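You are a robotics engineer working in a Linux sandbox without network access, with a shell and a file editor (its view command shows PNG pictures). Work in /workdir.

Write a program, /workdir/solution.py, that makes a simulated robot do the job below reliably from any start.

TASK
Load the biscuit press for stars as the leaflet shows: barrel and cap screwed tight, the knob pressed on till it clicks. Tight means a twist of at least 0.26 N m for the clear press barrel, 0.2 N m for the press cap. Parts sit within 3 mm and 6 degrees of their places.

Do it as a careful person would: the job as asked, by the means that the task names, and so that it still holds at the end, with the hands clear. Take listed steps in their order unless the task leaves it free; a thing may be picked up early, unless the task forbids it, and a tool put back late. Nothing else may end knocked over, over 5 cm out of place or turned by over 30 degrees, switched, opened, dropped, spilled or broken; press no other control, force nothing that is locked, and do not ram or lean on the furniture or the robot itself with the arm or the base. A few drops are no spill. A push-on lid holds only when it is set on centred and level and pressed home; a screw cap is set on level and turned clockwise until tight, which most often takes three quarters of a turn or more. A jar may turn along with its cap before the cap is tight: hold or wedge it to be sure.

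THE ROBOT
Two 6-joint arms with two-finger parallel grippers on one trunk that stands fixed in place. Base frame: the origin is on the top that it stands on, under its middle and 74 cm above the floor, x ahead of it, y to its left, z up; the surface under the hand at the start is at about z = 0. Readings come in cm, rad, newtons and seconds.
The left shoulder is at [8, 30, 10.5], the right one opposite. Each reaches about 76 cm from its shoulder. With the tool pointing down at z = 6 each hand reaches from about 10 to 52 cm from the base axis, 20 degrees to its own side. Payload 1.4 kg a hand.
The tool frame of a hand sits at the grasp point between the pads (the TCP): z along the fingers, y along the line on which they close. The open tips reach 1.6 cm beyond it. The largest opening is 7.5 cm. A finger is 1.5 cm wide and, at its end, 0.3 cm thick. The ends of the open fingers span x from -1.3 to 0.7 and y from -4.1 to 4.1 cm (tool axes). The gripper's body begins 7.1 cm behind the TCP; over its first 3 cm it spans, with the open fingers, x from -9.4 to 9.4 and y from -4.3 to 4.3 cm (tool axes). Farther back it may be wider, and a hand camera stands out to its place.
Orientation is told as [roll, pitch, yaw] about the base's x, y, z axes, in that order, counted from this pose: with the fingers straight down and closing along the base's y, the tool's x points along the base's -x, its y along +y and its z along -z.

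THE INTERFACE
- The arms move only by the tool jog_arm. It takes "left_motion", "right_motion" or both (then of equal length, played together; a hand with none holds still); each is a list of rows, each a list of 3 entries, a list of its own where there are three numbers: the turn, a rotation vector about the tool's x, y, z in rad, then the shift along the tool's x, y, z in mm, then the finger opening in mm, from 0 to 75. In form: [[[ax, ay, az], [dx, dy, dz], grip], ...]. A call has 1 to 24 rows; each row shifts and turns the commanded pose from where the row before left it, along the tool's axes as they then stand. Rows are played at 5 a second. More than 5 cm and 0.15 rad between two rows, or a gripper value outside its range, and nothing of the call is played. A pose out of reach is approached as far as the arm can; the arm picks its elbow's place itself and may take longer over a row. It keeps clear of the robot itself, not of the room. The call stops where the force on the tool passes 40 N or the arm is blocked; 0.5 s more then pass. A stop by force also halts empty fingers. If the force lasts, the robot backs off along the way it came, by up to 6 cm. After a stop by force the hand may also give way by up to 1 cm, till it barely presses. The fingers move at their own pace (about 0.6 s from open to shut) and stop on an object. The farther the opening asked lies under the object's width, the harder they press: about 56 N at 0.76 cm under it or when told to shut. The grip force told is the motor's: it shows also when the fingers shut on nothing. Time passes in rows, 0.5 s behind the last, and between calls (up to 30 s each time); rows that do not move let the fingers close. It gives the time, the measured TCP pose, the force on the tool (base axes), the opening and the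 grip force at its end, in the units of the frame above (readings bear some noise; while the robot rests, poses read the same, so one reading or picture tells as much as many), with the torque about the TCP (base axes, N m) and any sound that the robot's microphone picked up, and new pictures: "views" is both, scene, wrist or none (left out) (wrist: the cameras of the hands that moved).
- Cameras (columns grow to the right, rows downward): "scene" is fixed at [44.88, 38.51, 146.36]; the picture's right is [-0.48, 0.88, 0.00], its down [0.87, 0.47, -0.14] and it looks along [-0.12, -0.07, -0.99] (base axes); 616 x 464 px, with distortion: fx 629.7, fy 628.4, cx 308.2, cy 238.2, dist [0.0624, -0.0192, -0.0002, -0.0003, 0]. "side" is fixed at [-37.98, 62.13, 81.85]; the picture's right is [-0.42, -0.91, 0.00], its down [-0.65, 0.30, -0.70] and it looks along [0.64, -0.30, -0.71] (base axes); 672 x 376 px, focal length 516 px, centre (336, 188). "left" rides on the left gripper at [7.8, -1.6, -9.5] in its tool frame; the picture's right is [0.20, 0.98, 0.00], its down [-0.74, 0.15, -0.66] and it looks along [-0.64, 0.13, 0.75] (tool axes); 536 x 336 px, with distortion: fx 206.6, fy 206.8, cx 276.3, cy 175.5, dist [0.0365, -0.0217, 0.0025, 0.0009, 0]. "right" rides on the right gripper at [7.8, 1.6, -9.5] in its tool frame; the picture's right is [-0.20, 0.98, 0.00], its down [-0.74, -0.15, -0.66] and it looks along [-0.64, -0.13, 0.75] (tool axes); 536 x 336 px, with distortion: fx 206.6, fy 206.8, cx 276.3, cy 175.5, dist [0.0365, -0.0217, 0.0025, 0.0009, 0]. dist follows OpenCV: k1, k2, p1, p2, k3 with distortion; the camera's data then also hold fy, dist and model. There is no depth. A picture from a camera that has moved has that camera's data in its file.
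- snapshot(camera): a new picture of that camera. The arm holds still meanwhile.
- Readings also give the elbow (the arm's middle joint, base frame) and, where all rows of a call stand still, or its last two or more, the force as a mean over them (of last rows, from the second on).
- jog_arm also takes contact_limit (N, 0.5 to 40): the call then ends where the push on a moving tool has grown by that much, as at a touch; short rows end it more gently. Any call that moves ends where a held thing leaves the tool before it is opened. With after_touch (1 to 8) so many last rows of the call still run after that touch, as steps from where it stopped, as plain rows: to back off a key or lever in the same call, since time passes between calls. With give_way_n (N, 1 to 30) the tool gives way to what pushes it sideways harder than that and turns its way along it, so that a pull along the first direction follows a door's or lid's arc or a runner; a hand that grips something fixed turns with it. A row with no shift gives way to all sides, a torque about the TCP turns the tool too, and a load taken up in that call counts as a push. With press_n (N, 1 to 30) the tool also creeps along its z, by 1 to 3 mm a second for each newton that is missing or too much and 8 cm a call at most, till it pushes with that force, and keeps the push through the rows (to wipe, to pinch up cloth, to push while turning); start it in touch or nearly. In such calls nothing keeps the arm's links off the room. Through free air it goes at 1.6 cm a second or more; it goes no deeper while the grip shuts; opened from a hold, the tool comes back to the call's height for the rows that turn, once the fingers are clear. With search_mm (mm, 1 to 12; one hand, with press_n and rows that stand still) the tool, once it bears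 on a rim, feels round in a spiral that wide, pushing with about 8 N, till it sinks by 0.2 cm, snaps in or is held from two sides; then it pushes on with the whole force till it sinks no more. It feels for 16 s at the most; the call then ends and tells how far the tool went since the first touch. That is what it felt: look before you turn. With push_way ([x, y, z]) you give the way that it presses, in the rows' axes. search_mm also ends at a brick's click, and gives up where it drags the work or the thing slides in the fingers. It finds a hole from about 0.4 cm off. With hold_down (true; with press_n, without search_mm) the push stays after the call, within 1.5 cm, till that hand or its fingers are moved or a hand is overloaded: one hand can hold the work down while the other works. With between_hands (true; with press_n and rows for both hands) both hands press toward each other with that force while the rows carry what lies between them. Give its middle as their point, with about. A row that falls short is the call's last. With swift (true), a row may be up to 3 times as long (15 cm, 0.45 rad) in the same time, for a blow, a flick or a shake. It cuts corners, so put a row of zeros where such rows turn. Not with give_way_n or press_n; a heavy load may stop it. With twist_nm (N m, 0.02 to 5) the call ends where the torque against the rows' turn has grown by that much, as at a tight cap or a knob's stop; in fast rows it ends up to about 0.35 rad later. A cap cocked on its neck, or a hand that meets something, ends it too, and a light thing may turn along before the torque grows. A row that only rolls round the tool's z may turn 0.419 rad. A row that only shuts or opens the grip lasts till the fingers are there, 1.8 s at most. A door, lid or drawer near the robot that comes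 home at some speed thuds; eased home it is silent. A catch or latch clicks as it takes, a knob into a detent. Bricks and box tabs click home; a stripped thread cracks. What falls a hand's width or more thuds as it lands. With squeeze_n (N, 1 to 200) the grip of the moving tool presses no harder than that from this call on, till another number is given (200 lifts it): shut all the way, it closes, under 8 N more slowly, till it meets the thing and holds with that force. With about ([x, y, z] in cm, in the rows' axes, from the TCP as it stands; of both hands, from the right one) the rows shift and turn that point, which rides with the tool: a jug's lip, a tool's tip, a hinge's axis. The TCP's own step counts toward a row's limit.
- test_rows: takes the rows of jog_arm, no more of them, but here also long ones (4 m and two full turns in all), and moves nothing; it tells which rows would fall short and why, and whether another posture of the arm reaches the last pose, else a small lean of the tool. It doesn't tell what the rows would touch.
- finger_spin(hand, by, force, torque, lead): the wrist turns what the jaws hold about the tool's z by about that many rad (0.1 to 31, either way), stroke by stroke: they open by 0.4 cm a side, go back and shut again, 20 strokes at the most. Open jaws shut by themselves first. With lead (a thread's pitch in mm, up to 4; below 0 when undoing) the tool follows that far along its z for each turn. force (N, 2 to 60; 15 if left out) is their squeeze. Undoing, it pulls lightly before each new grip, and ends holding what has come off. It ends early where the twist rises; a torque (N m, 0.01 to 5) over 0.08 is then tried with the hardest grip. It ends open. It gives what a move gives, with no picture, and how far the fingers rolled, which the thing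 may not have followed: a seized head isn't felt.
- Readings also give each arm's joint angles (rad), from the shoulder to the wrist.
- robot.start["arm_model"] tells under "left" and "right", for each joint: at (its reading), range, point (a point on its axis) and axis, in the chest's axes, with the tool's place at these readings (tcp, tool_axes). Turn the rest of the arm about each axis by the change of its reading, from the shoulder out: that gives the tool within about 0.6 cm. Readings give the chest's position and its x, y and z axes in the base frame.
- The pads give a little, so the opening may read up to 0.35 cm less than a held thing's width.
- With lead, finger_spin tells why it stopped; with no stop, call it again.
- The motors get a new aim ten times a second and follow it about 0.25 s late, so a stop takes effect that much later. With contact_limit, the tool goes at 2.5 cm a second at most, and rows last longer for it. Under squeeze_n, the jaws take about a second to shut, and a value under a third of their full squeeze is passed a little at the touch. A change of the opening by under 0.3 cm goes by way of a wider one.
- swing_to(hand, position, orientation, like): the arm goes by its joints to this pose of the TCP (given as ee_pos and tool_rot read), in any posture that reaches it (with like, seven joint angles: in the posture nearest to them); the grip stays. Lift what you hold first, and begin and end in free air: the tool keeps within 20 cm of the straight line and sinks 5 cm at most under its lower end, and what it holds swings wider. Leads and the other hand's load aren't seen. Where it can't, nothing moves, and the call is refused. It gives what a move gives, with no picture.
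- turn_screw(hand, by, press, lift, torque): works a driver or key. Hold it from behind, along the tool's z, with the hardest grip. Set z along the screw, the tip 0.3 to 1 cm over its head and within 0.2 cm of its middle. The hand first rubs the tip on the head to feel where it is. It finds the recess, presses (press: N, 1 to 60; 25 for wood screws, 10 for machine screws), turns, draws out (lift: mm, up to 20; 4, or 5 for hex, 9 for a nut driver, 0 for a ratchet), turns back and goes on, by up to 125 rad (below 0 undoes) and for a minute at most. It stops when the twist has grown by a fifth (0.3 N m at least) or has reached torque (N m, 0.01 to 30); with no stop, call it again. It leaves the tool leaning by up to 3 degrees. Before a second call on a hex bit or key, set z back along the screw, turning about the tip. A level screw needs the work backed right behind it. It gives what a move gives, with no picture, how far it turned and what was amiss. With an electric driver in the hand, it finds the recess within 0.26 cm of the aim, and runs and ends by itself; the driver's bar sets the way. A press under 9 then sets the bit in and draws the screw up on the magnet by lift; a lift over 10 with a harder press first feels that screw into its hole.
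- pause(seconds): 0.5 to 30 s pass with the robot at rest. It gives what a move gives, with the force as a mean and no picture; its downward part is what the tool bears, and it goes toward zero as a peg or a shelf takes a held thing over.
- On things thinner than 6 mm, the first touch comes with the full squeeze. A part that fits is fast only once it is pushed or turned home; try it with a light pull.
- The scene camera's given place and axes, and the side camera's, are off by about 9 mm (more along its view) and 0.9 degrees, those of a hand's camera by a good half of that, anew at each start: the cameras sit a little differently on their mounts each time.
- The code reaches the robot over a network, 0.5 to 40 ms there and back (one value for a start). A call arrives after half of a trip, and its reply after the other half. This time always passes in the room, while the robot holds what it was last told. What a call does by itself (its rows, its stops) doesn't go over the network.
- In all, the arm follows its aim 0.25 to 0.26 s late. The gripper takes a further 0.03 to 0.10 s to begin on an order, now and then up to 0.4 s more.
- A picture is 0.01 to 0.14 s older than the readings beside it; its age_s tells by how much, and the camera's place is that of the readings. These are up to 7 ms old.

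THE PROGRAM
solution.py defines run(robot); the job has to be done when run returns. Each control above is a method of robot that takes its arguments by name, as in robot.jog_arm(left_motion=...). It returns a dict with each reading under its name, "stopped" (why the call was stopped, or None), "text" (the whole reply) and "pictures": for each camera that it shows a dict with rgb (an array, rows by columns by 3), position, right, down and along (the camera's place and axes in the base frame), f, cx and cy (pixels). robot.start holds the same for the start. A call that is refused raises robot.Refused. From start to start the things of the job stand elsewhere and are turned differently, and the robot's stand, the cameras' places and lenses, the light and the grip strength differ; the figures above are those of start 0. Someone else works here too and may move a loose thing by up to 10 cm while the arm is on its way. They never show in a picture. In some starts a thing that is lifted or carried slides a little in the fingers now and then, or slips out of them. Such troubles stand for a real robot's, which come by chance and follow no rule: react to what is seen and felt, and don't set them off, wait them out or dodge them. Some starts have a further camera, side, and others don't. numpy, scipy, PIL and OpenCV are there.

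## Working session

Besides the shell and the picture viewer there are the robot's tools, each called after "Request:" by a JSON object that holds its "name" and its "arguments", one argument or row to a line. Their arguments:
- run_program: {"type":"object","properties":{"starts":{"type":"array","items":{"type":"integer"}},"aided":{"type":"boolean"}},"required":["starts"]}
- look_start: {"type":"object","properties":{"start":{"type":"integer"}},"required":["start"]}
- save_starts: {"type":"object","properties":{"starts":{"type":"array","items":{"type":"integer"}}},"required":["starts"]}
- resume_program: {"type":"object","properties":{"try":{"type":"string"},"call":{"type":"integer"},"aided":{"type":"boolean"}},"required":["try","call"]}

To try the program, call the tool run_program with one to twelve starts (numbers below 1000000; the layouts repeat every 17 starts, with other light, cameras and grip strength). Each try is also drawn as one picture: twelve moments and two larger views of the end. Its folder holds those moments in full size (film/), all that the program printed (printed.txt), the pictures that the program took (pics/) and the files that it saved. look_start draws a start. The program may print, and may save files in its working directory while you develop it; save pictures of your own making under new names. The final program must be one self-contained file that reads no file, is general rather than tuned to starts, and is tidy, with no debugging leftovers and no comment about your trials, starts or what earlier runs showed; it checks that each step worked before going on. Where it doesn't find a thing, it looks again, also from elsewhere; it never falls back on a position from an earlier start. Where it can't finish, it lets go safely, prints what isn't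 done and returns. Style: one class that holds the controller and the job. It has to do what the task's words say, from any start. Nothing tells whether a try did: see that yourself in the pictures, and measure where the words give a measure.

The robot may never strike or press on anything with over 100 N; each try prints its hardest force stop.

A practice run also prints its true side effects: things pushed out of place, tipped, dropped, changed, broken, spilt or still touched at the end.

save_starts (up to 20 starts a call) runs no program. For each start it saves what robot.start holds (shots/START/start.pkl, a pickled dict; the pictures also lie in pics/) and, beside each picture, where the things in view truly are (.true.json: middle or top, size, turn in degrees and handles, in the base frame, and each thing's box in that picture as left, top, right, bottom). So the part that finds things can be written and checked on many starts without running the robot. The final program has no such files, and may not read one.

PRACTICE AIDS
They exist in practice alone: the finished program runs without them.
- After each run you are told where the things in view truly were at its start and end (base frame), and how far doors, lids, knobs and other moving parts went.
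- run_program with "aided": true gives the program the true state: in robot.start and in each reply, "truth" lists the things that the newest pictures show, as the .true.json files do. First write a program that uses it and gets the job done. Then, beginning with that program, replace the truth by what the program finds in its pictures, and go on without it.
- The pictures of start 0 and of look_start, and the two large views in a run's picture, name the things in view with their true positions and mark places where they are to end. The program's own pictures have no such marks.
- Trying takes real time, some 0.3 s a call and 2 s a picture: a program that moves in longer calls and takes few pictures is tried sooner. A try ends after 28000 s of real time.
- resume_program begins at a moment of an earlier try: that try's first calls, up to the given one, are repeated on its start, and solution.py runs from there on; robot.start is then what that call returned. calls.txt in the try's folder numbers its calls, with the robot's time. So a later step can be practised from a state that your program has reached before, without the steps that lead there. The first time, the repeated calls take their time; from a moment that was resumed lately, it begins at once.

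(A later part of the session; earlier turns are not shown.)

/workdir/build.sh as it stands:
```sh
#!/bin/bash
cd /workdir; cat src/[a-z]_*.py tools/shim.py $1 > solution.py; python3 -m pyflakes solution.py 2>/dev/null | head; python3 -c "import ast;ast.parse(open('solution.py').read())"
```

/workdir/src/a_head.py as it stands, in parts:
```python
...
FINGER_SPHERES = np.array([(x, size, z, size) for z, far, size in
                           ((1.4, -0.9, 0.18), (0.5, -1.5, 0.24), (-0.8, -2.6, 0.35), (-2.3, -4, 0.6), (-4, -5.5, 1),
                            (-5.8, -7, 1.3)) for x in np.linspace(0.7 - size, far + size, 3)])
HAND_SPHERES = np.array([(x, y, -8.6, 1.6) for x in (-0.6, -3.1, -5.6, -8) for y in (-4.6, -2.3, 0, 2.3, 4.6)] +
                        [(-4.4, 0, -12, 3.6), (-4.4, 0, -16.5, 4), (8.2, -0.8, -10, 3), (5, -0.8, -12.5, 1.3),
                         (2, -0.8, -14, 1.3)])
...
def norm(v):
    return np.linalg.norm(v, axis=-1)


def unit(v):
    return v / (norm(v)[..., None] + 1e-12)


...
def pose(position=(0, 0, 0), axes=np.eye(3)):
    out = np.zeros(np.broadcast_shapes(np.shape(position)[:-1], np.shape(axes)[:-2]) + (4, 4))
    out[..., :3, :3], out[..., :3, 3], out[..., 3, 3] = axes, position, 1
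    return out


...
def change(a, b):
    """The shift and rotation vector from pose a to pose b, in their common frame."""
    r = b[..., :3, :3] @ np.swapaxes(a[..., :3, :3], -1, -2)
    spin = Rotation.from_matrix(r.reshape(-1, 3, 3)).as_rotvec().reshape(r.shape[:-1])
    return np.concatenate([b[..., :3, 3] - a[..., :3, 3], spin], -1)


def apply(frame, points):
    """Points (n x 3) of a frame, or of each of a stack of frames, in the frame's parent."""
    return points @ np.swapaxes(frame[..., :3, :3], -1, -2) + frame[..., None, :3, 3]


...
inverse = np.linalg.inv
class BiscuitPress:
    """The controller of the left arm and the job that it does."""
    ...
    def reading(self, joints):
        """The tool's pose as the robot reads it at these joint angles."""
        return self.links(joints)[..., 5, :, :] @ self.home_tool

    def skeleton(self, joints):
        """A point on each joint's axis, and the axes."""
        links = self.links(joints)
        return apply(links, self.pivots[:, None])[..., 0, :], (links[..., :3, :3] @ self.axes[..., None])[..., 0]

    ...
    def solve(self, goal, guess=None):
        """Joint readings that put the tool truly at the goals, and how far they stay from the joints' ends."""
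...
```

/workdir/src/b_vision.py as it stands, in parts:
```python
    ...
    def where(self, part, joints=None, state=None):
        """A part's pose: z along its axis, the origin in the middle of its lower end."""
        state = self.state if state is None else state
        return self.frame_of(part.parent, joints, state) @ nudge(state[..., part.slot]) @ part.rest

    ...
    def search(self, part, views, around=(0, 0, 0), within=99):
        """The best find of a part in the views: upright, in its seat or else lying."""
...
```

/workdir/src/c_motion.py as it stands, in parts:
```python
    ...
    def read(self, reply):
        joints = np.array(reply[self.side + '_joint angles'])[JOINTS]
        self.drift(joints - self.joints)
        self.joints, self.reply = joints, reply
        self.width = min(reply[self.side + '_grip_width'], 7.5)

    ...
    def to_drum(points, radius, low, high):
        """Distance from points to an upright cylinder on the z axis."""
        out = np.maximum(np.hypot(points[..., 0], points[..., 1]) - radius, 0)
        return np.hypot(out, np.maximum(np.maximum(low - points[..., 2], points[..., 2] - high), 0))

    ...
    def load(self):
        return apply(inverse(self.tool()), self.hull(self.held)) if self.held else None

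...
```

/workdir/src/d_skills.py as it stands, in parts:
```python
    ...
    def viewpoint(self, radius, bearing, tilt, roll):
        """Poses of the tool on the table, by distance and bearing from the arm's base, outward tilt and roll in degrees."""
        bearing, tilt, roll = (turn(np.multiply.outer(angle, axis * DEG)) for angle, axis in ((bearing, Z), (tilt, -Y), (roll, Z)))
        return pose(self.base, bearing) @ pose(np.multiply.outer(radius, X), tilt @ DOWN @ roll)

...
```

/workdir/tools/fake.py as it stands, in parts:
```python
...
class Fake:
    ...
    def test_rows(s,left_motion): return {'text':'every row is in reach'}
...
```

```bash
cd /workdir; ls runs | tail -12; ls runs/028_start1 runs/029_start1 runs/030_start1; tail -40 solution.py; echo ------; cat exp9.py; cat tools/fake.py
```

```text
024_start4
024_start5
024_start8
025_start1
026_start1
027_start0
027_start1
027_start3
027_start7
028_start1
029_start1
030_start1
runs/028_start1:
calls.txt
film
film.png
log.pkl
o.pkl
pics
printed.txt
solution.py

runs/029_start1:
calls.txt
film
film.png
log.pkl
o.pkl
pics
printed.txt
solution.py

runs/030_start1:
calls.txt
film
film.png
log.pkl
o.pkl
pics
printed.txt
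solution.py
        for n,t in s.robot.truth.items():
            if n in s.seeded: continue
            s.seeded.add(n); c=np.array(t['centre'])
            if n in s.parts and t['tilt']==0: s.assume(s.parts[n],pose([*c[:2],t['foot_top_z'][0]]),0.4*STANDING)
            if n=='disc rest': s.rest=pose([*c[:2],0],turn(Z*t['yaw']*DEG))
            if n=='leaflet': s.leaflet=pose([*c[:2],0],turn(Z*(t['yaw']+180)*DEG))@pose([0,9.65,0],turn(X*35.5*DEG))
    def note(s,tag,*names):
        o=s.reply; r1=lambda v,n=1:'['+' '.join(f'{x:.{n}f}' for x in v)+']'
        if tag.startswith('find'): return s.say(f'[{s.robot.n}] {tag}',s.robot.truth.get(tag[5:].split(' 0.')[0],{}).get('centre'))
        line=f"[{s.robot.n}] {tag} F={r1(o[s.side+'_ft_force'],0)} w={s.width}"
        ex=[l for l in o['text'].split('\n') if not l.startswith(('left','right','chest','time_s','pictures','truth','stops so far'))]
        if ex: line+=' '+str(ex)
        if s.robot.log[-1].get('pictures') and s.view:
            for n in dict.fromkeys([*names,*([s.held.name] if s.held else []),*getattr(s,'watch',())]):
                p=s.parts[n]
                if n in s.robot.fresh and p.rest is not None:
                    t=s.robot.truth[n]; W=s.where(p); c=apply(W,Z[None]*p.height/2)[0]; sh=s.view.shown.get(n)
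                    line+=f" | {n[:4]} {r1(t['centre'])} t{t['tilt']} d{r1(c-t['centre'],2)} t{np.arccos(min(1,W[2,2]))/DEG:.1f}"+(f" ev{sh:.2f}" if sh is not None else '')
        s.say(line+(' R' if s.side=='right' else ''))
    def checkpoint(s,tag):
        f=lambda x:{k:v for k,v in x.__dict__.items() if k not in('robot','view','other')}
        pickle.dump((f(s),f(s.other),s.robot.truth),open(f'ck_{tag.replace(" ","_")}.pkl','wb')); s.say(f'== {tag} after call {s.robot.n} t={s.reply["time_s"]}')
    def restore(s,path):
        d,o,tr=pickle.load(open(path,'rb')); s.__dict__.update(d); s.other.__dict__.update(o); s.robot.truth={**tr,**s.robot.truth}
def run(robot):
    r=Logged(robot); d=Dev(r)
    try: experiment(d)
    except Exception: d.say(traceback.format_exc()); print(traceback.format_exc()[-300:])
    finally: pickle.dump(r.log,open('log.pkl','wb'))
SEED=False
def experiment(d):
    out=[]; r=d.robot.r; rs=np.arange(19.5,8.9,-0.5)
    for w,b,z,tilt in [(w,b,z,0) for w in (2,7.5) for b in (0,-45,-90) for z in (1.8,4.5)]+[(2,-45,1.8,-4),(2,-45,1.8,10),(2,-45,8,10),(4.5,-45,1.8,0)]:
        for roll in range(-110,111,10):
            q,room=d.solve(pose(Z*z)@d.viewpoint(rs,rs*0+b,rs*0+tilt,rs*0+roll)); q=q[:np.cumprod(room>0.003).sum()]
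            if len(q)<2: continue
            P=d.reading(np.vstack([np.linspace(d.joints,q[0],3)[:-1],q])); steps=change(np.eye(4),inverse(P[:-1])@P[1:])
            t=r.test_rows(left_motion=[[s[3:].tolist(),(s[:3]*10).tolist(),10*float(w)] for s in steps])['text']
            out.append((w,b,z,tilt,roll,q,t))
    pickle.dump(out,open('o.pkl','wb')); print(len(out))
------
SEED=False
def experiment(d):
    out=[]; r=d.robot.r; rs=np.arange(19.5,8.9,-0.5)
    for w,b,z,tilt in [(w,b,z,0) for w in (2,7.5) for b in (0,-45,-90) for z in (1.8,4.5)]+[(2,-45,1.8,-4),(2,-45,1.8,10),(2,-45,8,10),(4.5,-45,1.8,0)]:
        for roll in range(-110,111,10):
            q,room=d.solve(pose(Z*z)@d.viewpoint(rs,rs*0+b,rs*0+tilt,rs*0+roll)); q=q[:np.cumprod(room>0.003).sum()]
            if len(q)<2: continue
            P=d.reading(np.vstack([np.linspace(d.joints,q[0],3)[:-1],q])); steps=change(np.eye(4),inverse(P[:-1])@P[1:])
            t=r.test_rows(left_motion=[[s[3:].tolist(),(s[:3]*10).tolist(),10*float(w)] for s in steps])['text']
            out.append((w,b,z,tilt,roll,q,t))
    pickle.dump(out,open('o.pkl','wb')); print(len(out))
# kinematic stand-in for the robot: checks planning only.  fake.py N... (N>=100: layout N%17 with shuffled parts)
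import sys,os,glob,json,pickle
exec(''.join(open(f).read() for f in sorted(glob.glob('/workdir/src/[a-z]_*.py')))+open('/workdir/tools/shim.py').read())
def things(s):
    T={}
    for f in glob.glob(f'/workdir/shots/{s%17}/pics/*.true.json'):
        for t in json.load(open(f))['things']: T[NAMES.get(t['name'],t['name'])]=t
    if s>=100:
        rng=np.random.default_rng(s); placed=[]
        for n in ('foot','barrel','dough','plunger','cap','sleeve','knob'):
            while True:
                c=np.array([rng.uniform(2,44),rng.uniform(2,39)])
                if n=='dough' and rng.random()<.5: c=np.array([rng.uniform(58,68),rng.uniform(2,38)])
                if 18<norm(c-[6,30])<67.5 and norm(c)>11 and all(norm(c-p)>8 for p in placed) and not(abs(c[0]-T['disc rest']['centre'][0])<8 and c[1]>2) and c[1]>T['leaflet']['centre'][1]+9.65+7: break
            placed.append(c); T[n]=dict(T[n],centre=[*c,0],tilt=0,foot_top_z=[0,0])
    return T
class Fake:
    class Refused(Exception): pass
    def __init__(s,n):
        s.start=pickle.load(open(f'/workdir/shots/{n%17}/start.pkl','rb')); s.T=things(n); s.start.setdefault('stopped',None); s.start.setdefault('text','')
        s.A={k:Record(B=BiscuitPress(s,k),w=7.5) for k in ('left','right')}; s.t=0; s.calls=0; s.pics=0; s.q3=9
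        for a in s.A.values(): a.q=a.B.joints; a.T=a.B.reading(a.q); a.B.limits[2,0]=.35
    def reply(s,text='',pic=False):
        o={'stopped':None,'text':text,'time_s':s.t,'pictures':{},'heard':'snap'}
        for k,a in s.A.items(): o.update({k+'_joint angles':np.insert(a.q,2,0),k+'_grip_width':a.w,k+'_ft_force':np.zeros(3),k+'_wrist_torque':np.zeros(3),k+'_ee_pos':a.T[:3,3],k+'_grasp_force':0})
        return o
    def jog_arm(s,left_motion=None,right_motion=None,views=None,**kw):
        rows=left_motion or right_motion; a=s.A['left' if left_motion else 'right']
        assert 1<=len(rows)<=24; text=''; s.calls+=1; s.pics+=bool(views)
        for r,d,g in rows:
            assert norm(np.array(r))<=0.15 and norm(np.array(d))<=50 and 0<=g<=75,(r,d,g)
            a.T=a.T@pose(np.array(d)/10,turn(r)); q,room=a.B.solve(a.T,a.q); s.t+=.2
            if room<-1e-3: text='out of reach'; a.q=np.clip(q,*a.B.limits.T); a.T=a.B.reading(a.q); print('  short',room,q); break
            a.q=q; s.q3=min(s.q3,q[2])
            if g: a.w=g/10
            elif 'squeeze_n' in kw:
                f=sys._getframe()
                while f.f_code.co_name not in('shut','hold'): f=f.f_back
                a.w=f.f_locals.get('width',5.95)
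        s.t+=.5; return s.reply(text,views)
    def snapshot(s,camera): s.pics+=1; return {'pictures':{}}
    def test_rows(s,left_motion): return {'text':'every row is in reach'}
class Blind(Dev):
    def look(s,reply=None): s.view=Record(shown={n:1 for n in PARTS},joints=s.joints,free=np.ones((336,536),bool))
    def survey(s):
        s.look(); s.robot.truth=s.robot.r.T; s.seed(); t=s.robot.truth['barrel']
        if t['tilt']>0: s.assume(s.parts['barrel'],pose([*t['centre'][:2],0],turn(Z*t['yaw']*DEG))@s.lying(s.parts['barrel']),STANDING)
        s.glide(pose(Z*3.5)@s.tool()); s.play([s.reach(pose(Z*16.3)@s.viewpoint(*SURVEY[-1]))[0]]); s.picks=[]
    def locate(s,part,views=()): return views
    def pick(s,part,spin,grip):
        super().pick(part,spin,grip); s.picks.append('%s%.0f'%(part.name[:2],np.arccos(-grip[2,2])/DEG))
    def say(s,*a):
        if VERB or 'FAILED' in a[0]: print('   ',*[str(x)[:150] for x in a])
    def checkpoint(s,tag): s.tag=tag
    def twist(s): s.tw=getattr(s,'tw',0)+0.025; return s.tw
VERB=bool(os.environ.get('V')); SEED=False
if __name__=='__main__':
    os.chdir('/tmp'); FRICTION*=0; LASH*=0; STIFFNESS=STIFFNESS*1e6
    for n in map(int,sys.argv[1:]):
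        t0=time.time(); f=Fake(n); d=Blind(Logged(f)); d.work()
        print(n,f.calls,f.pics,round(f.t),round(time.time()-t0),d.where(d.parts['foot'])[:2,3],'q3 %.2f'%f.q3,*d.picks,flush=True)
```

```bash
cd /workdir; cp -r src /tmp/src_v3; cat > exp9.py <<'E'
SEED=False
def experiment(d):
    out=[]; r=d.robot.r; rs=np.arange(23,7.9,-0.75)
    for w,b,z,tilt in [(7.5,-45,z,t) for z in (3,6,9,12,15,18) for t in (0,12,24)]+[(7.5,b,z,t) for b in (-70,-85,20) for z in (2,5) for t in (0,)]+[(7.5,-85,2,12),(7.5,-85,2,22)]:
        for roll in range(-110,111,10):
            q,room=d.solve(pose(Z*z)@d.viewpoint(rs,rs*0+b,rs*0+tilt,rs*0+roll)); q=q[:np.cumprod(room>0.003).sum()]
            if len(q)<2: continue
            P=d.reading(np.vstack([np.linspace(d.joints,q[0],3)[:-1],q])); steps=change(np.eye(4),inverse(P[:-1])@P[1:])
            o=r.test_rows(left_motion=[[s[3:].tolist(),(s[:3]*10).tolist(),10*float(w)] for s in steps])
            out.append((w,b,z,tilt,roll,q,o['text']))
    pickle.dump(out,open('o.pkl','wb')); print(len(out))
E
./build.sh exp9.py; python3 - <<'E'
import pickle,collections,re
o=pickle.load(open('/workdir/runs/029_start1/o.pkl','rb')); print(len(o), o[0][:5] if len(o[0])>5 else o[0])
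o=pickle.load(open('/workdir/runs/030_start1/o.pkl','rb')); print(len(o))
c=collections.Counter(re.sub(r'[-\d., ]+','#',x[-1]) for x in o)
for k,v in c.most_common(8): print(v,k[:400])
print(o[5][-1])
E
```

```text
1365 (1, 'knob', np.float64(-180.0), np.int64(0), array([[ 1.75924344, -0.89036827,  2.18821425,  1.51876447,  1.84005247,
        -1.4269284 ],
       [ 1.61593046, -0.84066537,  2.2070759 ,  1.50799082,  1.73822541,
        -1.54839404],
       [ 1.4847276 , -0.74592775,  2.20912522,  1.51997837,  1.64457993,
        -1.6629041 ],
       [ 1.41620265, -0.66926848,  2.22780115,  1.51785755,  1.59602812,
        -1.72639391],
       [ 1.38027557, -0.61654653,  2.26118695,  1.49685757,  1.57081396,
        -1.76149878],
       [ 1.38027557, -0.62543359,  2.32466663,  1.44226496,  1.57081396,
        -1.76149878],
       [ 1.38027557, -0.63098165,  2.38647754,  1.38600212,  1.57081396,
        -1.76149878],
       [ 1.38027557, -0.63279892,  2.44667186,  1.32762507,  1.57081396,
        -1.76149878],
       [ 1.38027557, -0.63038839,  2.5052671 ,  1.2666193 ,  1.57081396,
        -1.76149878],
       [ 1.38027557, -0.6231255 ,  2.56224297,  1.20238053,  1.57081396,
        -1.76149878],
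       [ 1.38027557, -0.61023037,  2.61753579,  1.13419258,  1.57081396,
        -1.76149878]]))
368
268 left#hand#would#fall#short:#row#(row#:#the#arm#would#meet#the#robot's#body;#short#by#cm#and#rad;#no#clear#posture#reaches#the#last#pose#from#here)
88 left#hand#would#fall#short:#row#(row#:#the#arm#would#meet#the#robot's#body;#short#by#cm#and#rad;#no#clear#posture#reaches#the#last#pose#from#here;#it#does#with#the#tool#turned#by#[#]#rad#about#the#base#axes)
12 every#row#is#in#reach
left hand would fall short: row 19, 20, 21, 22, 23 (row 19: the arm would meet the robot's body; short by 0.8 cm and 0.0 rad; no clear posture reaches the last pose from here; it does with the tool turned by [-0.454, 0.262, 0.0] rad about the base axes)
```

Request:
{"name": "run_program", "arguments": {
  "starts": [1],
  "aided": true
}}

```text
start 1: the program ran to its end; ended at 12 s after 575 calls; force stops 0; side effects: none; picture: runs/031_start1/film.png
truly, at the start (base frame, cm): press foot middle [36.0, 27.3, 1.6], turned -130.0 degrees; star disc middle [50.0, 19.6, 2.0], turned 178.0 degrees; sealing ring middle [50.5, 34.3, 2.0], turned 178.0 degrees; roll of chilled dough middle [66.8, 1.9, 4.5], turned -164.0 degrees; plunger middle [24.8, 30.7, 5.0], turned -170.0 degrees; brass stop sleeve middle [33.3, 35.7, 1.1], turned -46.0 degrees; clear press barrel middle [21.7, 22.5, 5.5], turned -151.0 degrees; press cap middle [33.5, 8.9, 1.4], turned 53.0 degrees; palm knob middle [12.4, 18.6, 1.7], turned -52.0 degrees; clover disc middle [50.3, 26.9, 2.0], turned 178.0 degrees; disc rest middle [50.2, 23.3, 0.9], turned 88.0 degrees; leaflet middle [39.8, -13.1, 13.3], turned -168.0 degrees; ribbon disc middle [49.8, 12.2, 2.0], turned 178.0 degrees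; dough dish middle [63.0, 15.5, 0.5], turned -180.0 degrees
truly, at the end (base frame, cm): press foot middle [36.0, 27.3, 1.6], turned -130.0 degrees; star disc middle [50.0, 19.6, 2.0], turned 178.0 degrees; sealing ring middle [50.5, 34.3, 2.0], turned 178.0 degrees; roll of chilled dough middle [66.8, 1.9, 4.5], turned -164.0 degrees; plunger middle [24.8, 30.7, 5.0], turned -170.0 degrees; brass stop sleeve middle [33.3, 35.7, 1.1], turned -46.0 degrees; clear press barrel middle [21.7, 22.5, 5.5], turned -151.0 degrees; press cap middle [33.5, 8.9, 1.4], turned 53.0 degrees; palm knob middle [12.4, 18.6, 1.7], turned -52.0 degrees; clover disc middle [50.3, 26.9, 2.0], turned 178.0 degrees; disc rest middle [50.2, 23.3, 0.9], turned 88.0 degrees; leaflet middle [39.8, -13.1, 13.3], turned -168.0 degrees; ribbon disc middle [49.8, 12.2, 2.0], turned 178.0 degrees; dough dish middle [63.0, 15.5, 0.5], turned -180.0 degrees
575
```

```bash
cd /workdir; cat > tools/selffit.py <<'E'
import sys,re,glob,pickle
exec(''.join(open(f).read() for f in sorted(glob.glob('/workdir/src/[a-z]_*.py'))))
np.set_printoptions(precision=2,suppress=True,linewidth=220)
class R: start=pickle.load(open('/workdir/shots/1/start.pkl','rb'))
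B=BiscuitPress(R)
D=[]
for run in ('030','031'):
    for w,b,z,tilt,roll,q,t in pickle.load(open(f'/workdir/runs/{run}_start1/o.pkl','rb')):
        if run=='030' and w!=7.5 and tilt==0: continue
        m=re.search(r'\(row (\d+): ([^;]*);',t)
        k=int(m[1])-3 if m else len(q)   # index of first failing pose
        D.append((b,z,tilt,roll,q,k,m[2] if m else 'ok'))
if __name__=='__main__':
    import collections
    print(collections.Counter(d[-1] for d in D))
    T=collections.defaultdict(dict)
    for b,z,tilt,roll,q,k,why in D:
        r=norm((B.reading(q[min(max(k-1,0),len(q)-1)])[:3,3]-B.base)[:2])
        T[b,z,tilt][roll]=('%4.1f'%r+('<' if why=='ok' else '!' if k<=0 else ' '))
    print(' '*16+' '.join('%5d'%r for r in range(-110,111,10)))
    for key,v in T.items(): print('%4d %5.1f %4d  '%key+' '.join(v.get(r,'     ') for r in range(-110,111,10)))
    print(B.pivots,B.axes,B.home,B.home_tool)
E
python3 tools/selffit.py
```

```text
Counter({"the arm would meet the robot's body": 654, 'ok': 128})
                 -110  -100   -90   -80   -70   -60   -50   -40   -30   -20   -10     0    10    20    30    40    50    60    70    80    90   100   110
   0   1.8    0  14.5  14.0  13.5  13.5  13.0  12.0  11.0   9.0< 11.0  13.0  15.5  17.0  17.0  17.0  16.0  14.0  12.5  12.0  13.0  13.0  13.0  13.5  14.5 
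   0   4.5    0  14.5  14.0  13.5  13.5  13.0  12.5  11.5  10.0   9.0< 11.0  14.0  16.0  16.5  16.0  15.5  13.5  11.5  12.5  13.5  13.5  13.5  14.0  14.5 
 -45   1.8    0  14.5  14.0  13.5  13.5  13.0  12.5  11.0   9.0< 11.0  13.0  15.5  17.0  17.0  17.0  16.0  14.0  14.5  14.5  14.0  14.5  15.5  16.5  17.0 
 -45   4.5    0  14.5  14.0  13.5  13.5  13.0  12.5  11.5  10.0   9.0< 11.0  14.0  16.0  16.5  16.0  15.5  13.5  13.0  13.0  13.5  13.5  14.0  14.0  14.5 
 -90   1.8    0  18.0  17.5  17.5  17.5  17.0  16.5  15.5  14.5  13.5  19.5! 19.5! 19.5! 19.5! 19.5! 19.5! 19.5! 19.5! 19.5! 19.5! 19.5! 19.5! 17.5  18.0 
 -90   4.5    0  17.0  16.5  16.5  16.5  16.5  16.0  15.0  14.0  13.5  12.5  19.5! 19.5! 19.5! 16.0  15.5  14.0  19.5! 19.5! 19.5! 19.5! 16.5  16.5  17.0 
 -45   1.8   -4  14.0  13.5  13.0  13.0  12.5  12.0  10.5   9.0<  9.0< 12.0  14.5  16.0  16.5  16.0  15.5  13.5  14.0  14.0  14.0  14.5  15.0  16.0  16.0 
 -45   1.8   10  15.5  15.0  14.0  14.0  13.5  13.0  12.0  11.5  13.5  15.5  18.0  19.0  19.0  19.0  18.0  16.5  15.5  15.5  15.5  15.5  16.5  18.0  19.5 
 -45   8.0   10  15.0  14.0  14.0  14.0  13.5  13.0  12.0  11.0  10.0   9.0< 13.5  16.0  16.5  16.0  15.5  13.5  12.0  13.0  13.5  14.0  13.5  14.0  15.0 
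 -45   3.0    0  14.8  14.0  14.0  14.0  13.2  12.5  11.7  10.3   9.5  12.5  14.7  17.0  17.0  17.0  16.2  14.0  14.0  14.0  14.0  14.7  15.5  15.5  15.5 
 -45   3.0   12  16.2  15.5  14.7  14.7  14.7  14.0  13.2  11.7  14.0  15.5  18.5  19.2  20.0  19.2  18.5  17.0  15.5  15.5  15.5  15.5  16.2  17.7  19.2 
 -45   3.0   24  17.0  16.3  14.8  14.8  14.8  14.0  13.3  14.0  16.2  18.5  20.0  21.5  21.5  21.5  20.7  18.5  17.0  17.0  17.0  17.0  18.5  19.2  20.7 
 -45   6.0    0  14.7  14.0  14.0  14.0  13.2  12.5  11.7  10.2   9.5  10.2  13.2  15.5  16.2  15.5  14.7  13.2  13.2  13.2  13.2  14.0  13.2  14.0  14.7 
 -45   6.0   12  16.2  15.5  14.7  14.7  14.7  14.0  13.2  11.7  11.0  12.5  16.2  18.5  18.5  18.5  17.7  15.5  13.2  14.0  14.7  14.7  14.7  15.5  16.2 
 -45   6.0   24  17.0  16.3  16.3  16.3  16.2  15.5  14.0  13.3  12.5  17.0  20.0  21.5  21.5  20.7  20.0  17.7  15.5  15.5  15.5  15.5  16.3  16.3  17.0 
 -45   9.0    0  13.3  13.3  12.5  12.5  12.5  11.7  11.0  10.3   9.5   8.0<  9.5  12.5  12.5  11.7  11.0  10.3  11.0  11.7  12.5  12.5  12.5  12.5  13.3 
 -45   9.0   12  14.8  14.0  14.0  14.0  14.0  13.3  11.8  11.0  10.3   8.0< 13.3  15.5  16.2  15.5  14.8  13.3  12.5  13.3  14.0  14.0  14.0  14.0  14.8 
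 -45   9.0   24  17.0  16.2  15.5  15.5  14.7  14.7  13.2  11.7  11.0  11.8  16.3  19.3  19.3  19.3  18.5  16.3  13.2  14.7  15.5  15.5  15.5  15.5  17.0 
 -45  12.0    0  11.0< 11.8  11.8  11.8  11.7  11.7  11.0  10.2   9.5   8.0<  8.0<  9.5  10.2   8.0<  9.5  10.2  11.0  11.7  11.7  11.8  11.8  11.8  11.0<
 -45  12.0   12  13.2  12.5  11.7  11.8  11.8  11.8  11.0  10.3   9.5   8.0<  8.0< 11.0  11.8  11.0  10.3  10.3  11.0  11.8  11.8  11.8  11.7  11.7  12.5 
 -45  12.0   24  14.7  13.2  13.2  13.2  13.2  12.5  11.7  10.2   9.5   8.0< 10.2  14.8  16.3  14.8  14.0  11.0  11.7  12.5  12.5  13.2  13.2  13.2  14.7 
 -45  15.0    0  15.5< 14.7< 14.0< 13.2< 12.5< 12.5< 11.7< 11.0< 11.0< 11.0< 10.2< 10.2< 10.2< 11.0< 11.0< 11.0< 11.7< 12.5< 12.5< 13.2< 14.0< 14.7< 15.5<
 -45  15.0   12  11.7< 11.0< 11.0< 10.3<  9.5< 10.3   8.8<  8.0<  8.0<  8.0<  8.0<  8.0<  8.0<  8.0<  8.0<  8.0<  8.8< 10.3   9.5< 10.3< 11.0< 11.0< 11.7<
 -45  15.0   24  11.0< 11.0< 10.2<  9.5<  8.7<  8.7<  9.5   8.0<  8.0<  8.0<  8.0<  8.0<  8.0<  8.0<  8.0<  8.0<  9.5   8.7<  8.7<  9.5< 10.2< 11.0< 11.0<
 -45  18.0   12  15.5< 14.8< 14.0< 13.3< 13.3< 12.5< 12.5< 11.7< 11.7< 11.7< 11.0< 11.0< 11.0< 11.7< 11.7< 11.7< 12.5< 12.5< 13.3< 13.3< 14.0< 14.8< 15.5<
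 -45  18.0   24  12.5< 12.5< 11.8< 11.0< 11.0< 10.3<  9.5<  9.5<  8.7<  8.7<  8.0<  8.0<  8.0<  8.7<  8.7<  9.5<  9.5< 10.3< 11.0< 11.0< 11.8< 12.5< 12.5<
 -70   2.0    0  17.0  17.0  17.0  16.2  15.5  14.0  11.7  10.2  11.7  13.2  15.5  17.0  17.7  17.0  16.2  15.5  16.2  17.0  17.0  17.0  17.0  17.7  19.2 
 -70   5.0    0  16.2  16.2  16.2  15.5  14.7  14.0  12.5  10.2  10.2  11.0  14.0  16.2  17.0  16.2  15.5  15.5  15.5  16.2  16.2  16.2  16.2  17.0  16.2 
 -85   2.0    0  23.0! 23.0! 17.7  17.7  17.0  16.2  15.5  14.0  13.2  23.0! 23.0! 23.0! 23.0! 23.0! 23.0! 23.0! 23.0! 23.0! 23.0! 23.0! 23.0! 23.0! 23.0!
 -85   5.0    0  17.0  17.0  17.0  17.0  16.2  15.5  14.7  14.0  13.2  11.7  14.0  23.0! 23.0! 23.0! 23.0! 23.0! 23.0! 16.2  23.0! 23.0! 23.0! 23.0! 23.0!
  20   2.0    0  14.7  14.0  14.0  14.0  13.2  12.5  11.7  11.0  11.7  13.2  15.5  17.0  17.7  17.0  16.2  14.0  12.5  12.5  13.2  13.2  13.2  14.0  14.7 
  20   5.0    0  14.8  14.0  14.0  14.0  13.2  12.5  11.7  10.2   9.5  11.0  14.0  16.2  17.0  16.2  15.5  13.2  11.7  13.2  13.2  14.0  14.0  14.0  14.7 
 -85   2.0   12  19.2  19.3  19.3  19.2  18.5  17.7  16.2  14.7  14.0  16.2  23.0! 23.0! 23.0! 23.0! 23.0! 23.0! 23.0! 23.0! 23.0! 23.0! 23.0! 23.0! 23.0!
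 -85   2.0   22  20.7  20.7  20.7  20.0  19.2  18.5  17.0  15.5  16.2  18.5  20.0  23.0! 23.0! 23.0! 23.0! 17.7  18.5  19.2  23.0! 23.0! 23.0! 23.0! 21.5 
[[ 6.   30.01  6.42]
 [ 8.   29.99 10.51]
 [19.26 29.89 34.39]
 [44.47 29.67 35.13]
 [48.32 29.64 27.67]
 [44.32 29.65 24.2 ]] [[ 0.    0.   -1.  ]
 [ 0.01  1.    0.  ]
 [ 0.01  1.    0.  ]
 [ 0.01  1.    0.  ]
 [ 1.   -0.01 -0.01]
 [ 0.01  0.01  1.  ]] [0.01 0.44 1.34 1.37 1.56 0.01] [[-1.   -0.   -0.01 39.73]
 [-0.    1.   -0.01 29.57]
 [ 0.01 -0.01 -1.   11.17]
 [ 0.    0.    0.    1.  ]]
```

```bash
cd /workdir; cat > tools/selffit2.py <<'E'
exec(open('/workdir/tools/selffit.py').read().split("if __name__")[0])
from scipy.optimize import least_squares
Q=[];L=[];K=[]
for b,z,tilt,roll,q,k,why in D:
    if k<=0: continue
    if why=='ok': Q.append(q[-1]); L.append(1); K.append((b,z,tilt,roll)); continue
    Q.append((q[k-1]+q[k])/2); L.append(0); K.append((b,z,tilt,roll))
Q=np.array(Q);L=np.array(L)
T=B.reading(Q); S=B.skeleton(Q)[0]
finger=FINGER_SPHERES+[0,3.75,0,0]; F=np.vstack([finger,finger*[1,-1,1,1]])
def gaps(p,detail=False):
    H=HAND_SPHERES.copy(); H[-3]=p[7:11]
    hand=np.vstack([F,H]); c=apply(T,hand[:,:3])
    sh,el=S[:,None,1],S[:,None,2]; up=unit(el-sh); own=c-sh
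    al=np.clip((own*up).sum(-1),0,26)[...,None]
    loc=c-B.base
    g=np.array([norm(own-al*up)-p[0], B.to_drum(loc,p[1],0,p[2]), norm(np.maximum(np.abs(loc)-[p[3],p[4],p[5]],0)), B.to_drum(c,p[6],0,9)])-hand[:,3]
    if detail: return g
    return g.min((0,2))
def res(p):
    g=gaps(p); return np.r_[np.where(L==0,g,np.minimum(g,0)),0.05*(p-p0)]
p0=np.array([4,5,12,3.6,10,2,6,8.2,-0.8,-10,3.])
print('now',np.percentile(gaps(np.array([4,5,14,0,0,0,6,8.2,-0.8,-10,3.]))[L==0],[0,5,25,50,75,95,100]))
r=least_squares(res,p0,loss='soft_l1',f_scale=.3); p=r.x; print(p); g=gaps(p)
print(np.percentile(g[L==0],[0,5,25,50,75,95,100]),g[L==1].min())
G=gaps(p,True)
import collections
Tb=collections.defaultdict(dict)
for i,k in enumerate(K):
    o,s=np.unravel_index(G[:,i].argmin(),G[:,i].shape)
    Tb[k[:3]][k[3]]='%4.1f%s%s'%(g[i],'ubpt'[o],'f' if s<len(F) else 'h' if s<len(F)+20 else 'mnCde'[s-len(F)-20]) if L[i]==0 or g[i]<0 else '   .  '
for key,v in Tb.items(): print('%4d %4.1f %3d '%key+' '.join(v.get(r,'      ') for r in range(-110,111,10)))
E
python3 tools/selffit2.py
```

```text
now [-2.83 -1.74  0.    1.07  1.53  3.5   4.89]
[  5.22   5.    12.     5.76  12.44   3.75   6.     8.71  -1.97 -14.58   1.69]
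[-1.63 -0.6  -0.22 -0.02  0.17  0.5   1.17] -1.0932201740346135
   0  1.8   0  0.0uh  0.2uh -0.1uh  0.1uh  0.1uh -0.3uh -0.4uh -1.1uh  0.4ud  0.0uC  0.1uC  0.2uC -0.3uC -0.1uC -0.0uC -0.1uC  0.6uC -0.3uh  0.1uh -0.3uh -0.6uh -0.3uh  0.0uh
   0  4.5   0 -0.1uf  0.0uf -0.2uf  0.0uf  0.0uf  0.2uf  0.2uf -0.2uf    .   -0.1uC -0.0uC  0.2uC  0.1uC -0.1uC  0.4uC  0.4uC  0.1uf  0.2uf  0.5uf  0.0uf -0.2uf  0.0uf -0.1uf
 -45  1.8   0 -0.1pf -0.1pf -0.1uh  0.1uh  0.1uh  0.2uh -0.4uh -1.1uh  0.1pf  0.0uC  0.1uC  0.2uC -0.3uC -0.1uC -0.0uC -0.3pf -0.3pf -0.3pf -0.3pf -0.3pf -0.2pf -0.0pf  0.6pf
 -45  4.5   0 -0.1uf  0.0uf -0.2uf  0.0uf  0.0uf  0.2uf  0.2uf -0.2uf -0.2pf -0.2pf -0.0uC  0.2uC  0.1uC -0.1uC  0.4uC -0.2pf -0.2pf -0.2pf -0.2pf -0.2pf  0.1pf  0.0uf -0.1uf
 -90  1.8   0 -0.2pf -0.2pf -0.0pf  0.0pf -0.2pf -0.3pf -0.3pf -0.3pf -0.3pf                                                                                     -0.2pf -0.2pf
 -90  4.5   0  0.0pf -0.2pf -0.2pf -0.2pf -0.2pf -0.2pf -0.2pf -0.2pf -0.2pf -0.2pf                      -0.1uC  0.2pf -0.2pf                             -0.2pf -0.2pf  0.0pf
 -45  1.8  -4 -0.2pf -0.3pf -0.2pf  0.2uh  0.2uh  0.3uh -0.3uh -0.6uh -0.4pf  0.0uC  0.1uC  0.1uC  0.0uC -0.2uC  0.3uC -0.3pf -0.3pf -0.3pf -0.3pf -0.3pf -0.1pf  0.1pf  0.3pf
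 -45  1.8  10 -0.2uh -0.1uh -0.9uh -0.7uh -0.7uh -0.6uh -0.8uh -0.4uh  0.4ud -0.0uC  0.1uC -0.1uC -0.6uC -0.4uC -0.4uC -0.2uC -0.3pf -0.5pf -0.6pf -0.6pf -0.6pf  0.0pf  0.6pf
 -45  8.0  10 -0.2uf -0.4uf -0.2uf  0.0uf  0.0uf  0.3uf  0.2uf  0.2uf  0.2uf -0.4uC -0.1uC  0.2uC -0.0uC -0.1uC  0.3uC  0.5uC  0.2uf  0.3uf  0.0uf  0.0uf -0.6uf -0.4uf -0.2uf
 -45  3.0   0  0.2pf -0.0pf  0.4uf  0.6uf  0.3uh  0.2uh  0.2uh -0.3uh -0.3ud  0.0uC -0.1uC  0.4uC -0.1uC  0.1uC  0.4uC -0.3pf -0.3pf -0.3pf -0.3pf -0.3pf  0.1pf  0.4pf  0.8pf
 -45  3.0  12 -0.0uh -0.1uh -0.6uh -0.4uh  0.0uh -0.1uh -0.1uh -0.6uh  0.8uC -0.1uC  0.4uC -0.1uC  0.0uC -0.4uC -0.2uC  0.1uC  0.2pf -0.0pf -0.2pf -0.1pf  0.0pf  0.5pf  1.2pf
 -45  3.0  24 -0.2uh -0.5uh -1.6uh -1.5uh -1.2uh -1.4uh -1.4uh -0.3ud  0.2ud -0.3uC -0.9uC -0.9uC -1.4uC -1.2uC -0.9uC -1.0uC -0.2uC  0.3pf -0.4pf -0.6pf -0.0pf -0.2pf  0.5pf
 -45  6.0   0  0.1uf  0.0uf  0.3uf  0.5uf  0.3uf  0.2uf  0.4uf -0.1uf  0.2uf  0.0uC  0.1uC  0.3uC  0.3uC  0.0uC  0.4uC  0.7pf  0.7pf  0.7pf  0.3uf  0.5uf -0.4uf  0.0uf  0.1uf
 -45  6.0  12  0.4uf  0.3uf -0.1uf  0.1uf  0.5uf  0.5uf  0.6uf  0.2uf  0.4ud -0.3uC  0.1uC  0.5uC  0.0uC  0.2uC  0.4uC  0.3uC  0.0pf  0.1pf  0.5uf  0.1uf -0.1uf  0.3uf  0.4uf
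 -45  6.0  24 -0.5uh -0.6uh -0.3uh -0.1uh  0.3uh  0.2uh -0.4uh -0.2uh -0.5ud  0.0uC  0.3uC  0.4uC -0.1uC -0.5uC -0.2uC -0.3uC -0.0uC  0.2uh -0.4uh -0.8uh -0.3uh -0.6uh -0.5uh
 -45  9.0   0 -0.3uf  0.2uf -0.2uf -0.1uf  0.3uf  0.1uf -0.0uf  0.0uf  0.2uf    .   -0.2uC -0.0uC -0.5uC -0.6uC -0.3uC  0.0uf -0.0uf  0.1uf  0.3uf -0.1uf -0.2uf -0.4uf -0.3uf
 -45  9.0  12 -0.3uf -0.3uf -0.1uf  0.1uf  0.6uf  0.6uf -0.1uf  0.1uf  0.4uf -0.4uC  0.0uC  0.1uC -0.0uC -0.2uC  0.1uC  0.5uC  0.6uf  0.6uf  0.6uf  0.1uf -0.1uf -0.3uf -0.3uf
 -45  9.0  24  0.5uf  0.5uf  0.1uf  0.3uf  0.0uf  0.6uf  0.2uf -0.1uf  0.2uC -0.6uC -0.2uC  0.3uC -0.1uC  0.0uC  0.3uC  0.2uC  0.0uC  0.6uf  0.7uf  0.3uf  0.1uf -0.2uf  0.5uf
 -45 12.0   0 -0.5uf  0.0uf  0.2uf  0.1uf  0.2uf  0.5uf  0.2uf  0.1uf  0.1uf -0.1uf    .    0.3uC  0.1uC -0.3uC  0.1uf  0.1uf  0.2uf  0.5uf  0.2uf  0.1uf  0.2uf  0.0uf -0.5uf
 -45 12.0  12  0.1uf  0.1uf -0.2uf -0.1uf  0.0uf  0.4uf  0.2uf  0.2uf  0.2uf    .      .   -0.1uC -0.3uC -0.4uC -0.2uC  0.2uf  0.2uf  0.4uf  0.0uf -0.1uf -0.2uf -0.4uf -0.4uf
 -45 12.0  24 -0.1uf -0.4uf -0.1uf -0.0uf  0.3uf  0.2uf  0.3uf -0.2uf  0.0uf -0.3uC -0.4uC -0.1uC  0.0uC -0.5uC -0.2uC -0.6uC  0.3uf  0.2uf -0.3uf  0.0uf -0.1uf -0.4uf -0.1uf
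 -45 15.0   0    .      .      .      .      .      .      .      .      .      .      .      .      .      .      .      .      .      .      .      .      .      .      .  
 -45 15.0  12    .      .      .      .   -0.6uf -0.0uf -0.6uf -0.6uf    .      .      .      .      .      .      .   -0.6uf -0.6uf -0.0uf -0.6uf    .      .      .      .  
 -45 15.0  24    .      .      .   -0.1uf -0.6uf -0.6uf -0.0uf -0.5uf    .      .      .      .      .   -0.1uC -0.1uC -0.5uf -0.0uf -0.6uf -0.6uf -0.1uf    .      .      .  
 -45 18.0  12    .      .      .      .      .      .      .      .      .      .      .      .      .      .      .      .      .      .      .      .      .      .      .  
 -45 18.0  24    .      .      .      .      .      .      .      .      .      .      .      .      .      .      .      .      .      .      .      .      .      .      .  
 -70  2.0   0 -0.3pf -0.3pf -0.3pf -0.3pf -0.3pf -0.3pf -0.3pf -0.4uh  0.1pf  0.2uC  0.1uC  0.1uC  0.2uC -0.1uC  0.1uC -0.3pf -0.2pf -0.1pf -0.3pf -0.3pf -0.3pf -0.3pf  0.5pf
 -70  5.0   0 -0.2pf -0.2pf -0.2pf -0.2pf -0.2pf -0.2pf -0.2pf -0.2pf -0.2pf -0.2pf  0.1uC  0.4uC  0.5uC  0.2uC  0.4pf -0.2pf -0.2pf -0.2pf -0.2pf -0.2pf -0.2pf -0.2pf -0.2pf
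 -85  2.0   0                0.0pf  0.2pf -0.3pf -0.3pf -0.3pf -0.3pf -0.3pf                                                                                                  
 -85  5.0   0  0.1pf -0.0pf -0.0pf -0.0pf -0.2pf -0.2pf -0.2pf -0.2pf -0.2pf -0.2pf -0.2pf                                           -0.2pf                                   
  20  2.0   0  0.1uh  0.0uh  0.3uh  0.5uh  0.2uh  0.1uh  0.1uh  0.1pf  0.9ud  0.2uC  0.1uC  0.1uC  0.2uC -0.1uC  0.1uC -0.1uC  0.6uC  0.1uh  0.2uh -0.2uh -0.4uh  0.0uh  0.1uh
  20  5.0   0  0.0uf -0.1uf  0.2uf  0.4uf  0.1uf  0.1uf  0.3uf -0.2pf -0.2pf -0.0uC  0.1uC  0.4uC  0.5uC  0.2uC  0.5uC  0.4uC  0.3uf  0.8uf  0.1uf  0.4uf  0.2uf -0.1uf  0.0uf
 -85  2.0  12 -0.1pf  0.0pf  0.3pf  0.5pf  0.3pf -0.1pf -0.6pf -0.6pf -0.6pf  0.1uC                                                                                           
 -85  2.0  22 -0.4pf  0.0pf  0.6pf  0.3pf -0.2pf -0.5pf -0.6pf -0.6pf -0.5pf -0.3uC -0.8uC                             -1.4uC  0.4pf  0.5pf                             -0.0pf
```

```bash
cd /workdir; cat > tools/selffit3.py <<'E'
exec(open('/workdir/tools/selffit.py').read().split("if __name__")[0])
from scipy.optimize import least_squares
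Q=[];L=[];K=[]
for b,z,tilt,roll,q,k,why in D:
    if k<=0: continue
    if why=='ok': Q.append(q[-1]); L.append(1); K.append((b,z,tilt,roll)); continue
    Q.append((q[k-1]+q[k])/2); L.append(0); K.append((b,z,tilt,roll))
Q=np.array(Q);L=np.array(L)
T=B.reading(Q); S=B.skeleton(Q)[0]
# few-point model of the hand: tip, finger root, body corner (each mirrored in y), two camera points
def pts(p):
    P=p[:12].reshape(4,3); return np.vstack([P,P*[1,-1,1],p[12:18].reshape(2,3)])
def gaps(p,detail=False):
    c=apply(T,pts(p))
    sh,el=S[:,None,1],S[:,None,2]; up=unit(el-sh); own=c-sh
    al=np.clip((own*up).sum(-1),0,26)[...,None]
    d=np.abs(c-B.base)-[3.6,10,2]
    g=np.array([norm(own-al*up)-p[18], norm(np.maximum(d,0))+np.minimum(d.max(-1),0)-p[19]])
    if detail: return g
    return g.min((0,2))
def res(p):
    g=gaps(p); return np.r_[np.where(L==0,g,np.minimum(g,0)),0.03*(p-p0)]
p0=np.array([0.7,4.1,1.6, 0.7,5.5,-4, 0.7,6,-8, -0.9,4.1,1.4, 9,-3,-11, 9,0,-14, 5.5,2.])
r=least_squares(res,p0,loss='soft_l1',f_scale=.3); p=r.x; print(pts(p),p[18:]); g=gaps(p)
print(np.percentile(g[L==0],[0,5,25,50,75,95,100]),g[L==1].min())
G=gaps(p,True)
import collections
Tb=collections.defaultdict(dict)
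for i,k in enumerate(K):
    o,s=np.unravel_index(G[:,i].argmin(),G[:,i].shape)
    Tb[k[:3]][k[3]]='%4.1f%s%s'%(g[i],'up'[o],s) if L[i]==0 or g[i]<0 else '   .  '
for key,v in Tb.items(): print('%4d %4.1f %3d '%key+' '.join(v.get(r,'      ') for r in range(-110,71,10)))
E
python3 tools/selffit3.py
```

```text
[[ -0.99   3.13   0.26]
 [ -0.35   4.72  -3.97]
 [ -0.53   5.31  -6.66]
 [ -6.16   4.97  -3.86]
 [ -0.99  -3.13   0.26]
 [ -0.35  -4.72  -3.97]
 [ -0.53  -5.31  -6.66]
 [ -6.16  -4.97  -3.86]
 [  8.53  -2.49 -13.75]
 [  9.09  -1.68 -14.8 ]] [6.56 3.73]
[-1.77 -0.78 -0.25  0.02  0.27  0.71  1.24] -0.8333083213440036
   0  1.8   0  1.1u2  0.4u2 -0.2u2  0.0u2  0.0u2 -0.2u2 -0.1u2 -0.5u2  0.7u9  0.0u9  0.0u9  0.1u9 -0.3u9  0.0u8 -0.1u8 -0.4u8  0.3u8 -0.2u6  0.0u6
   0  4.5   0  0.4u3  0.1u2 -0.5u2 -0.3u2 -0.3u2 -0.0u2 -0.0u2 -0.3u2    .   -0.1u9 -0.1u9  0.2u9  0.1u9  0.0u8  0.3u8  0.1u8 -0.0u6 -0.0u6  0.2u6
 -45  1.8   0  0.3p0  0.4u2 -0.2u2  0.0u2  0.0u2  0.3u2 -0.1u2 -0.5u2  0.5p4  0.0u9  0.0u9  0.1u9 -0.3u9  0.0u8 -0.1u8 -0.5p4 -0.4p4 -0.5p4 -0.9p4
 -45  4.5   0  0.4u3  0.1u2 -0.5u2 -0.3u2 -0.3u2 -0.0u2 -0.0u2 -0.3u2 -0.1p4 -0.1u9 -0.1u9  0.2u9  0.1u9  0.0u8  0.3u8 -0.1p4 -0.6p4 -0.6p4 -0.4p4
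 -90  1.8   0  0.1p3  0.3p0  0.4p0  0.6p0  0.4p0  0.3p0 -0.2p0 -0.7p0 -1.2p0                                                                      
 -90  4.5   0  0.4p0  0.0p0  0.1p0  0.3p0  0.6p0  0.5p0  0.0p0 -0.4p0 -0.3p0 -0.7p0                       0.0u8  0.3u8 -0.4p4                     
 -45  1.8  -4 -0.0p0  0.0p0 -0.3u2 -0.1u2 -0.1u2  0.2u2 -0.2u2 -0.3p4 -0.8p4  0.0u9  0.0u9  0.0u9  0.1u9 -0.1u8  0.2u8 -0.9p4 -0.8p4 -0.9p4 -0.9p4
 -45  1.8  10  0.2p1  0.3p1 -0.3u2 -0.1u2 -0.1u2  0.1u2  0.0u2  0.5u2  0.6u9 -0.1u9  0.0u9 -0.2u9 -0.6u9 -0.2u8 -0.5u8 -0.4u8 -0.0p5 -0.0p5  0.0p5
 -45  8.0  10 -0.1u3 -0.1u2 -0.2u2 -0.0u2 -0.0u2  0.1u1 -0.1u1 -0.1u1 -0.1u1 -0.4u9 -0.1u9  0.1u9  0.1u9 -0.1u8  0.2u8  0.2u8 -0.1u5  0.1u5 -0.0u6
 -45  3.0   0  0.5p0 -0.0u2 -0.1u2  0.1u2 -0.1u2 -0.1u2  0.1u2 -0.2u2 -0.6p4  0.0u9 -0.2u9  0.3u9 -0.0u9  0.2u8  0.3u8 -0.5p4 -0.8p4 -0.9p4 -0.9p4
 -45  3.0  12  1.2p1  0.5u2 -0.3u2 -0.1u2  0.3u2  0.3u2  0.4u2  0.1u2  0.8u9 -0.1u9  0.3u9 -0.2u9  0.1u9 -0.2u8 -0.2u8 -0.1u8  0.5u8  0.3p4  0.2p4
 -45  3.0  24  0.5p1  0.4p1 -0.3u2 -0.3u2  0.0u2 -0.1u2 -0.1u2  1.1u9  0.3u9 -0.4u9 -1.0u9 -1.0u9 -1.4u9 -1.0u9 -0.9u8 -1.2u8 -0.4u8  0.3p5  0.3p5
 -45  6.0   0  0.1u3  0.3u2  0.2u2  0.4u2  0.2u2  0.1u1  0.1u1 -0.3u1 -0.1u1  0.1u9  0.0u9  0.3u9  0.4u9  0.1u8  0.2u8  0.4u8  0.7p4  0.6p4  0.2u6
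 -45  6.0  12  1.1u3  0.3u2 -0.5u2 -0.4u2  0.1u2  0.1u2  0.3u2  0.0u2  0.4u2 -0.3u9  0.0u9  0.4u9  0.0u9  0.3u8  0.4u8  0.1u8  0.2u8  0.1u6  0.1u6
 -45  6.0  24  1.2u2  0.1u2 -0.0u2  0.1u2  0.5u2  0.5u2 -0.1u2  0.2u2 -0.3u9 -0.0u9  0.2u9  0.3u9 -0.1u9 -0.3u9 -0.2u8 -0.5u8 -0.3u8  0.5u6 -0.2u6
 -45  9.0   0 -0.6u3  0.3u1 -0.5u1 -0.4u1 -0.0u1 -0.1u1 -0.1u1  0.1u1  0.3u1    .   -0.2u9 -0.0u9 -0.4u9 -0.7u8 -0.5u8  0.1u5 -0.1u5 -0.1u5 -0.0u5
 -45  9.0  12 -0.4u3  0.1u2 -0.0u1  0.1u1  0.4u1  0.3u1 -0.4u1 -0.2u1  0.1u1 -0.4u9 -0.0u9  0.0u9  0.1u9 -0.2u8 -0.1u8  0.2u8  0.3u5  0.3u5  0.4u5
 -45  9.0  24  1.2u3  0.5u2 -0.3u2 -0.1u2 -0.3u2  0.4u2 -0.0u2 -0.3u1 -0.0u1 -0.7u9 -0.3u9  0.3u9 -0.1u9  0.2u8  0.2u8  0.0u8 -0.3u8  0.4u6  0.3u6
 -45 12.0   0 -0.5u0 -0.2u0 -0.1u0  0.2u0  0.6u0  1.0u0  0.8u0  0.7u0  0.6u0    .      .    0.3u9  0.1u8 -0.5u8  0.2u8  0.7u4  0.8u4  1.0u4  0.6u4
 -45 12.0  12 -0.4u3  0.2u1 -0.5u1 -0.4u1 -0.1u1  0.4u1  0.5u1  0.7u0  0.6u0    .      .   -0.0u9 -0.2u9 -0.5u8 -0.4u8  0.3u8  0.5u5  0.4u5 -0.1u5
 -45 12.0  24 -0.3u3 -0.2u3 -0.3u1 -0.3u1  0.0u1 -0.1u1  0.0u1 -0.2u1  0.2u1 -0.3u9 -0.4u9 -0.1u9  0.1u9 -0.4u8 -0.3u8 -0.9u8  0.0u5 -0.1u5 -0.6u5
 -45 15.0   0    .      .      .      .      .      .      .      .      .      .      .      .      .      .      .      .      .      .      .  
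 -45 15.0  12    .      .      .      .   -0.1u0  0.7u0    .      .      .      .      .      .      .      .      .      .      .    0.7u4 -0.1u4
 -45 15.0  24 -0.4u3    .   -0.2u1 -0.4u1 -0.4u0 -0.1u0  0.6u0    .      .      .      .      .      .      .   -0.2u8 -0.2u8  0.4u8 -0.1u4 -0.4u4
 -45 18.0  12    .      .      .      .      .      .      .      .      .      .      .      .      .      .      .      .      .      .      .  
 -45 18.0  24    .      .      .      .      .      .      .      .      .      .      .      .      .      .      .      .      .      .      .  
 -70  2.0   0 -1.0p0 -0.9p0 -0.7p0 -0.9p0 -0.9p0 -1.1p0 -1.4p0 -1.5p0 -0.7p0  0.1u9  0.0u9  0.1u9  0.3u9 -0.0u8  0.0u8  0.3p4  0.5p4  0.6p4  0.1p4
 -70  5.0   0 -0.4p0 -0.3p0 -0.1p0 -0.2p0 -0.1p0  0.0p0  0.0p0 -0.2p0 -0.1p4  0.0u9  0.0u9  0.4u9  0.5u9  0.3u8  0.4u8  1.2p4  0.7p4  0.8p4  0.5p4
 -85  2.0   0                0.4p0  0.5p0  0.1p0 -0.3p0 -0.6p0 -1.6p0 -1.8p0                                                                      
 -85  5.0   0  0.6p0  0.5p0  0.6p0  0.7p0  0.4p0  0.1p0 -0.1p0 -0.3p0 -0.4p0 -0.8p0  0.0u9                                            1.0p4       
  20  2.0   0  0.7p3  0.2u2  0.1u2  0.3u2  0.1u2  0.1u2  0.3u2  0.4p0  1.0u9  0.1u9  0.0u9  0.1u9  0.3u9 -0.0u8  0.0u8 -0.4u8  0.2u8  0.1u6  0.1u6
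  20  5.0   0  0.3u3  0.0u2 -0.0u2  0.2u2 -0.1u2 -0.0u2  0.2u2 -0.2u1  0.1u1  0.0u9  0.0u9  0.4u9  0.5u9  0.3u8  0.4u8  0.1u8  0.2u6  0.6u6 -0.1u6
 -85  2.0  12 -0.7p3  0.3p3  0.7p1  0.8p1  0.4p1  0.2p1 -0.2p1 -0.8p0 -1.0p0  0.0u9                                                               
 -85  2.0  22 -0.8p3  0.5p3  1.1p1  0.5p1  0.1p1 -0.2p1 -0.7p1 -0.7p1  0.2p1 -0.3u9 -1.0u9                             -1.6u8  0.4u8  0.8p5       
```

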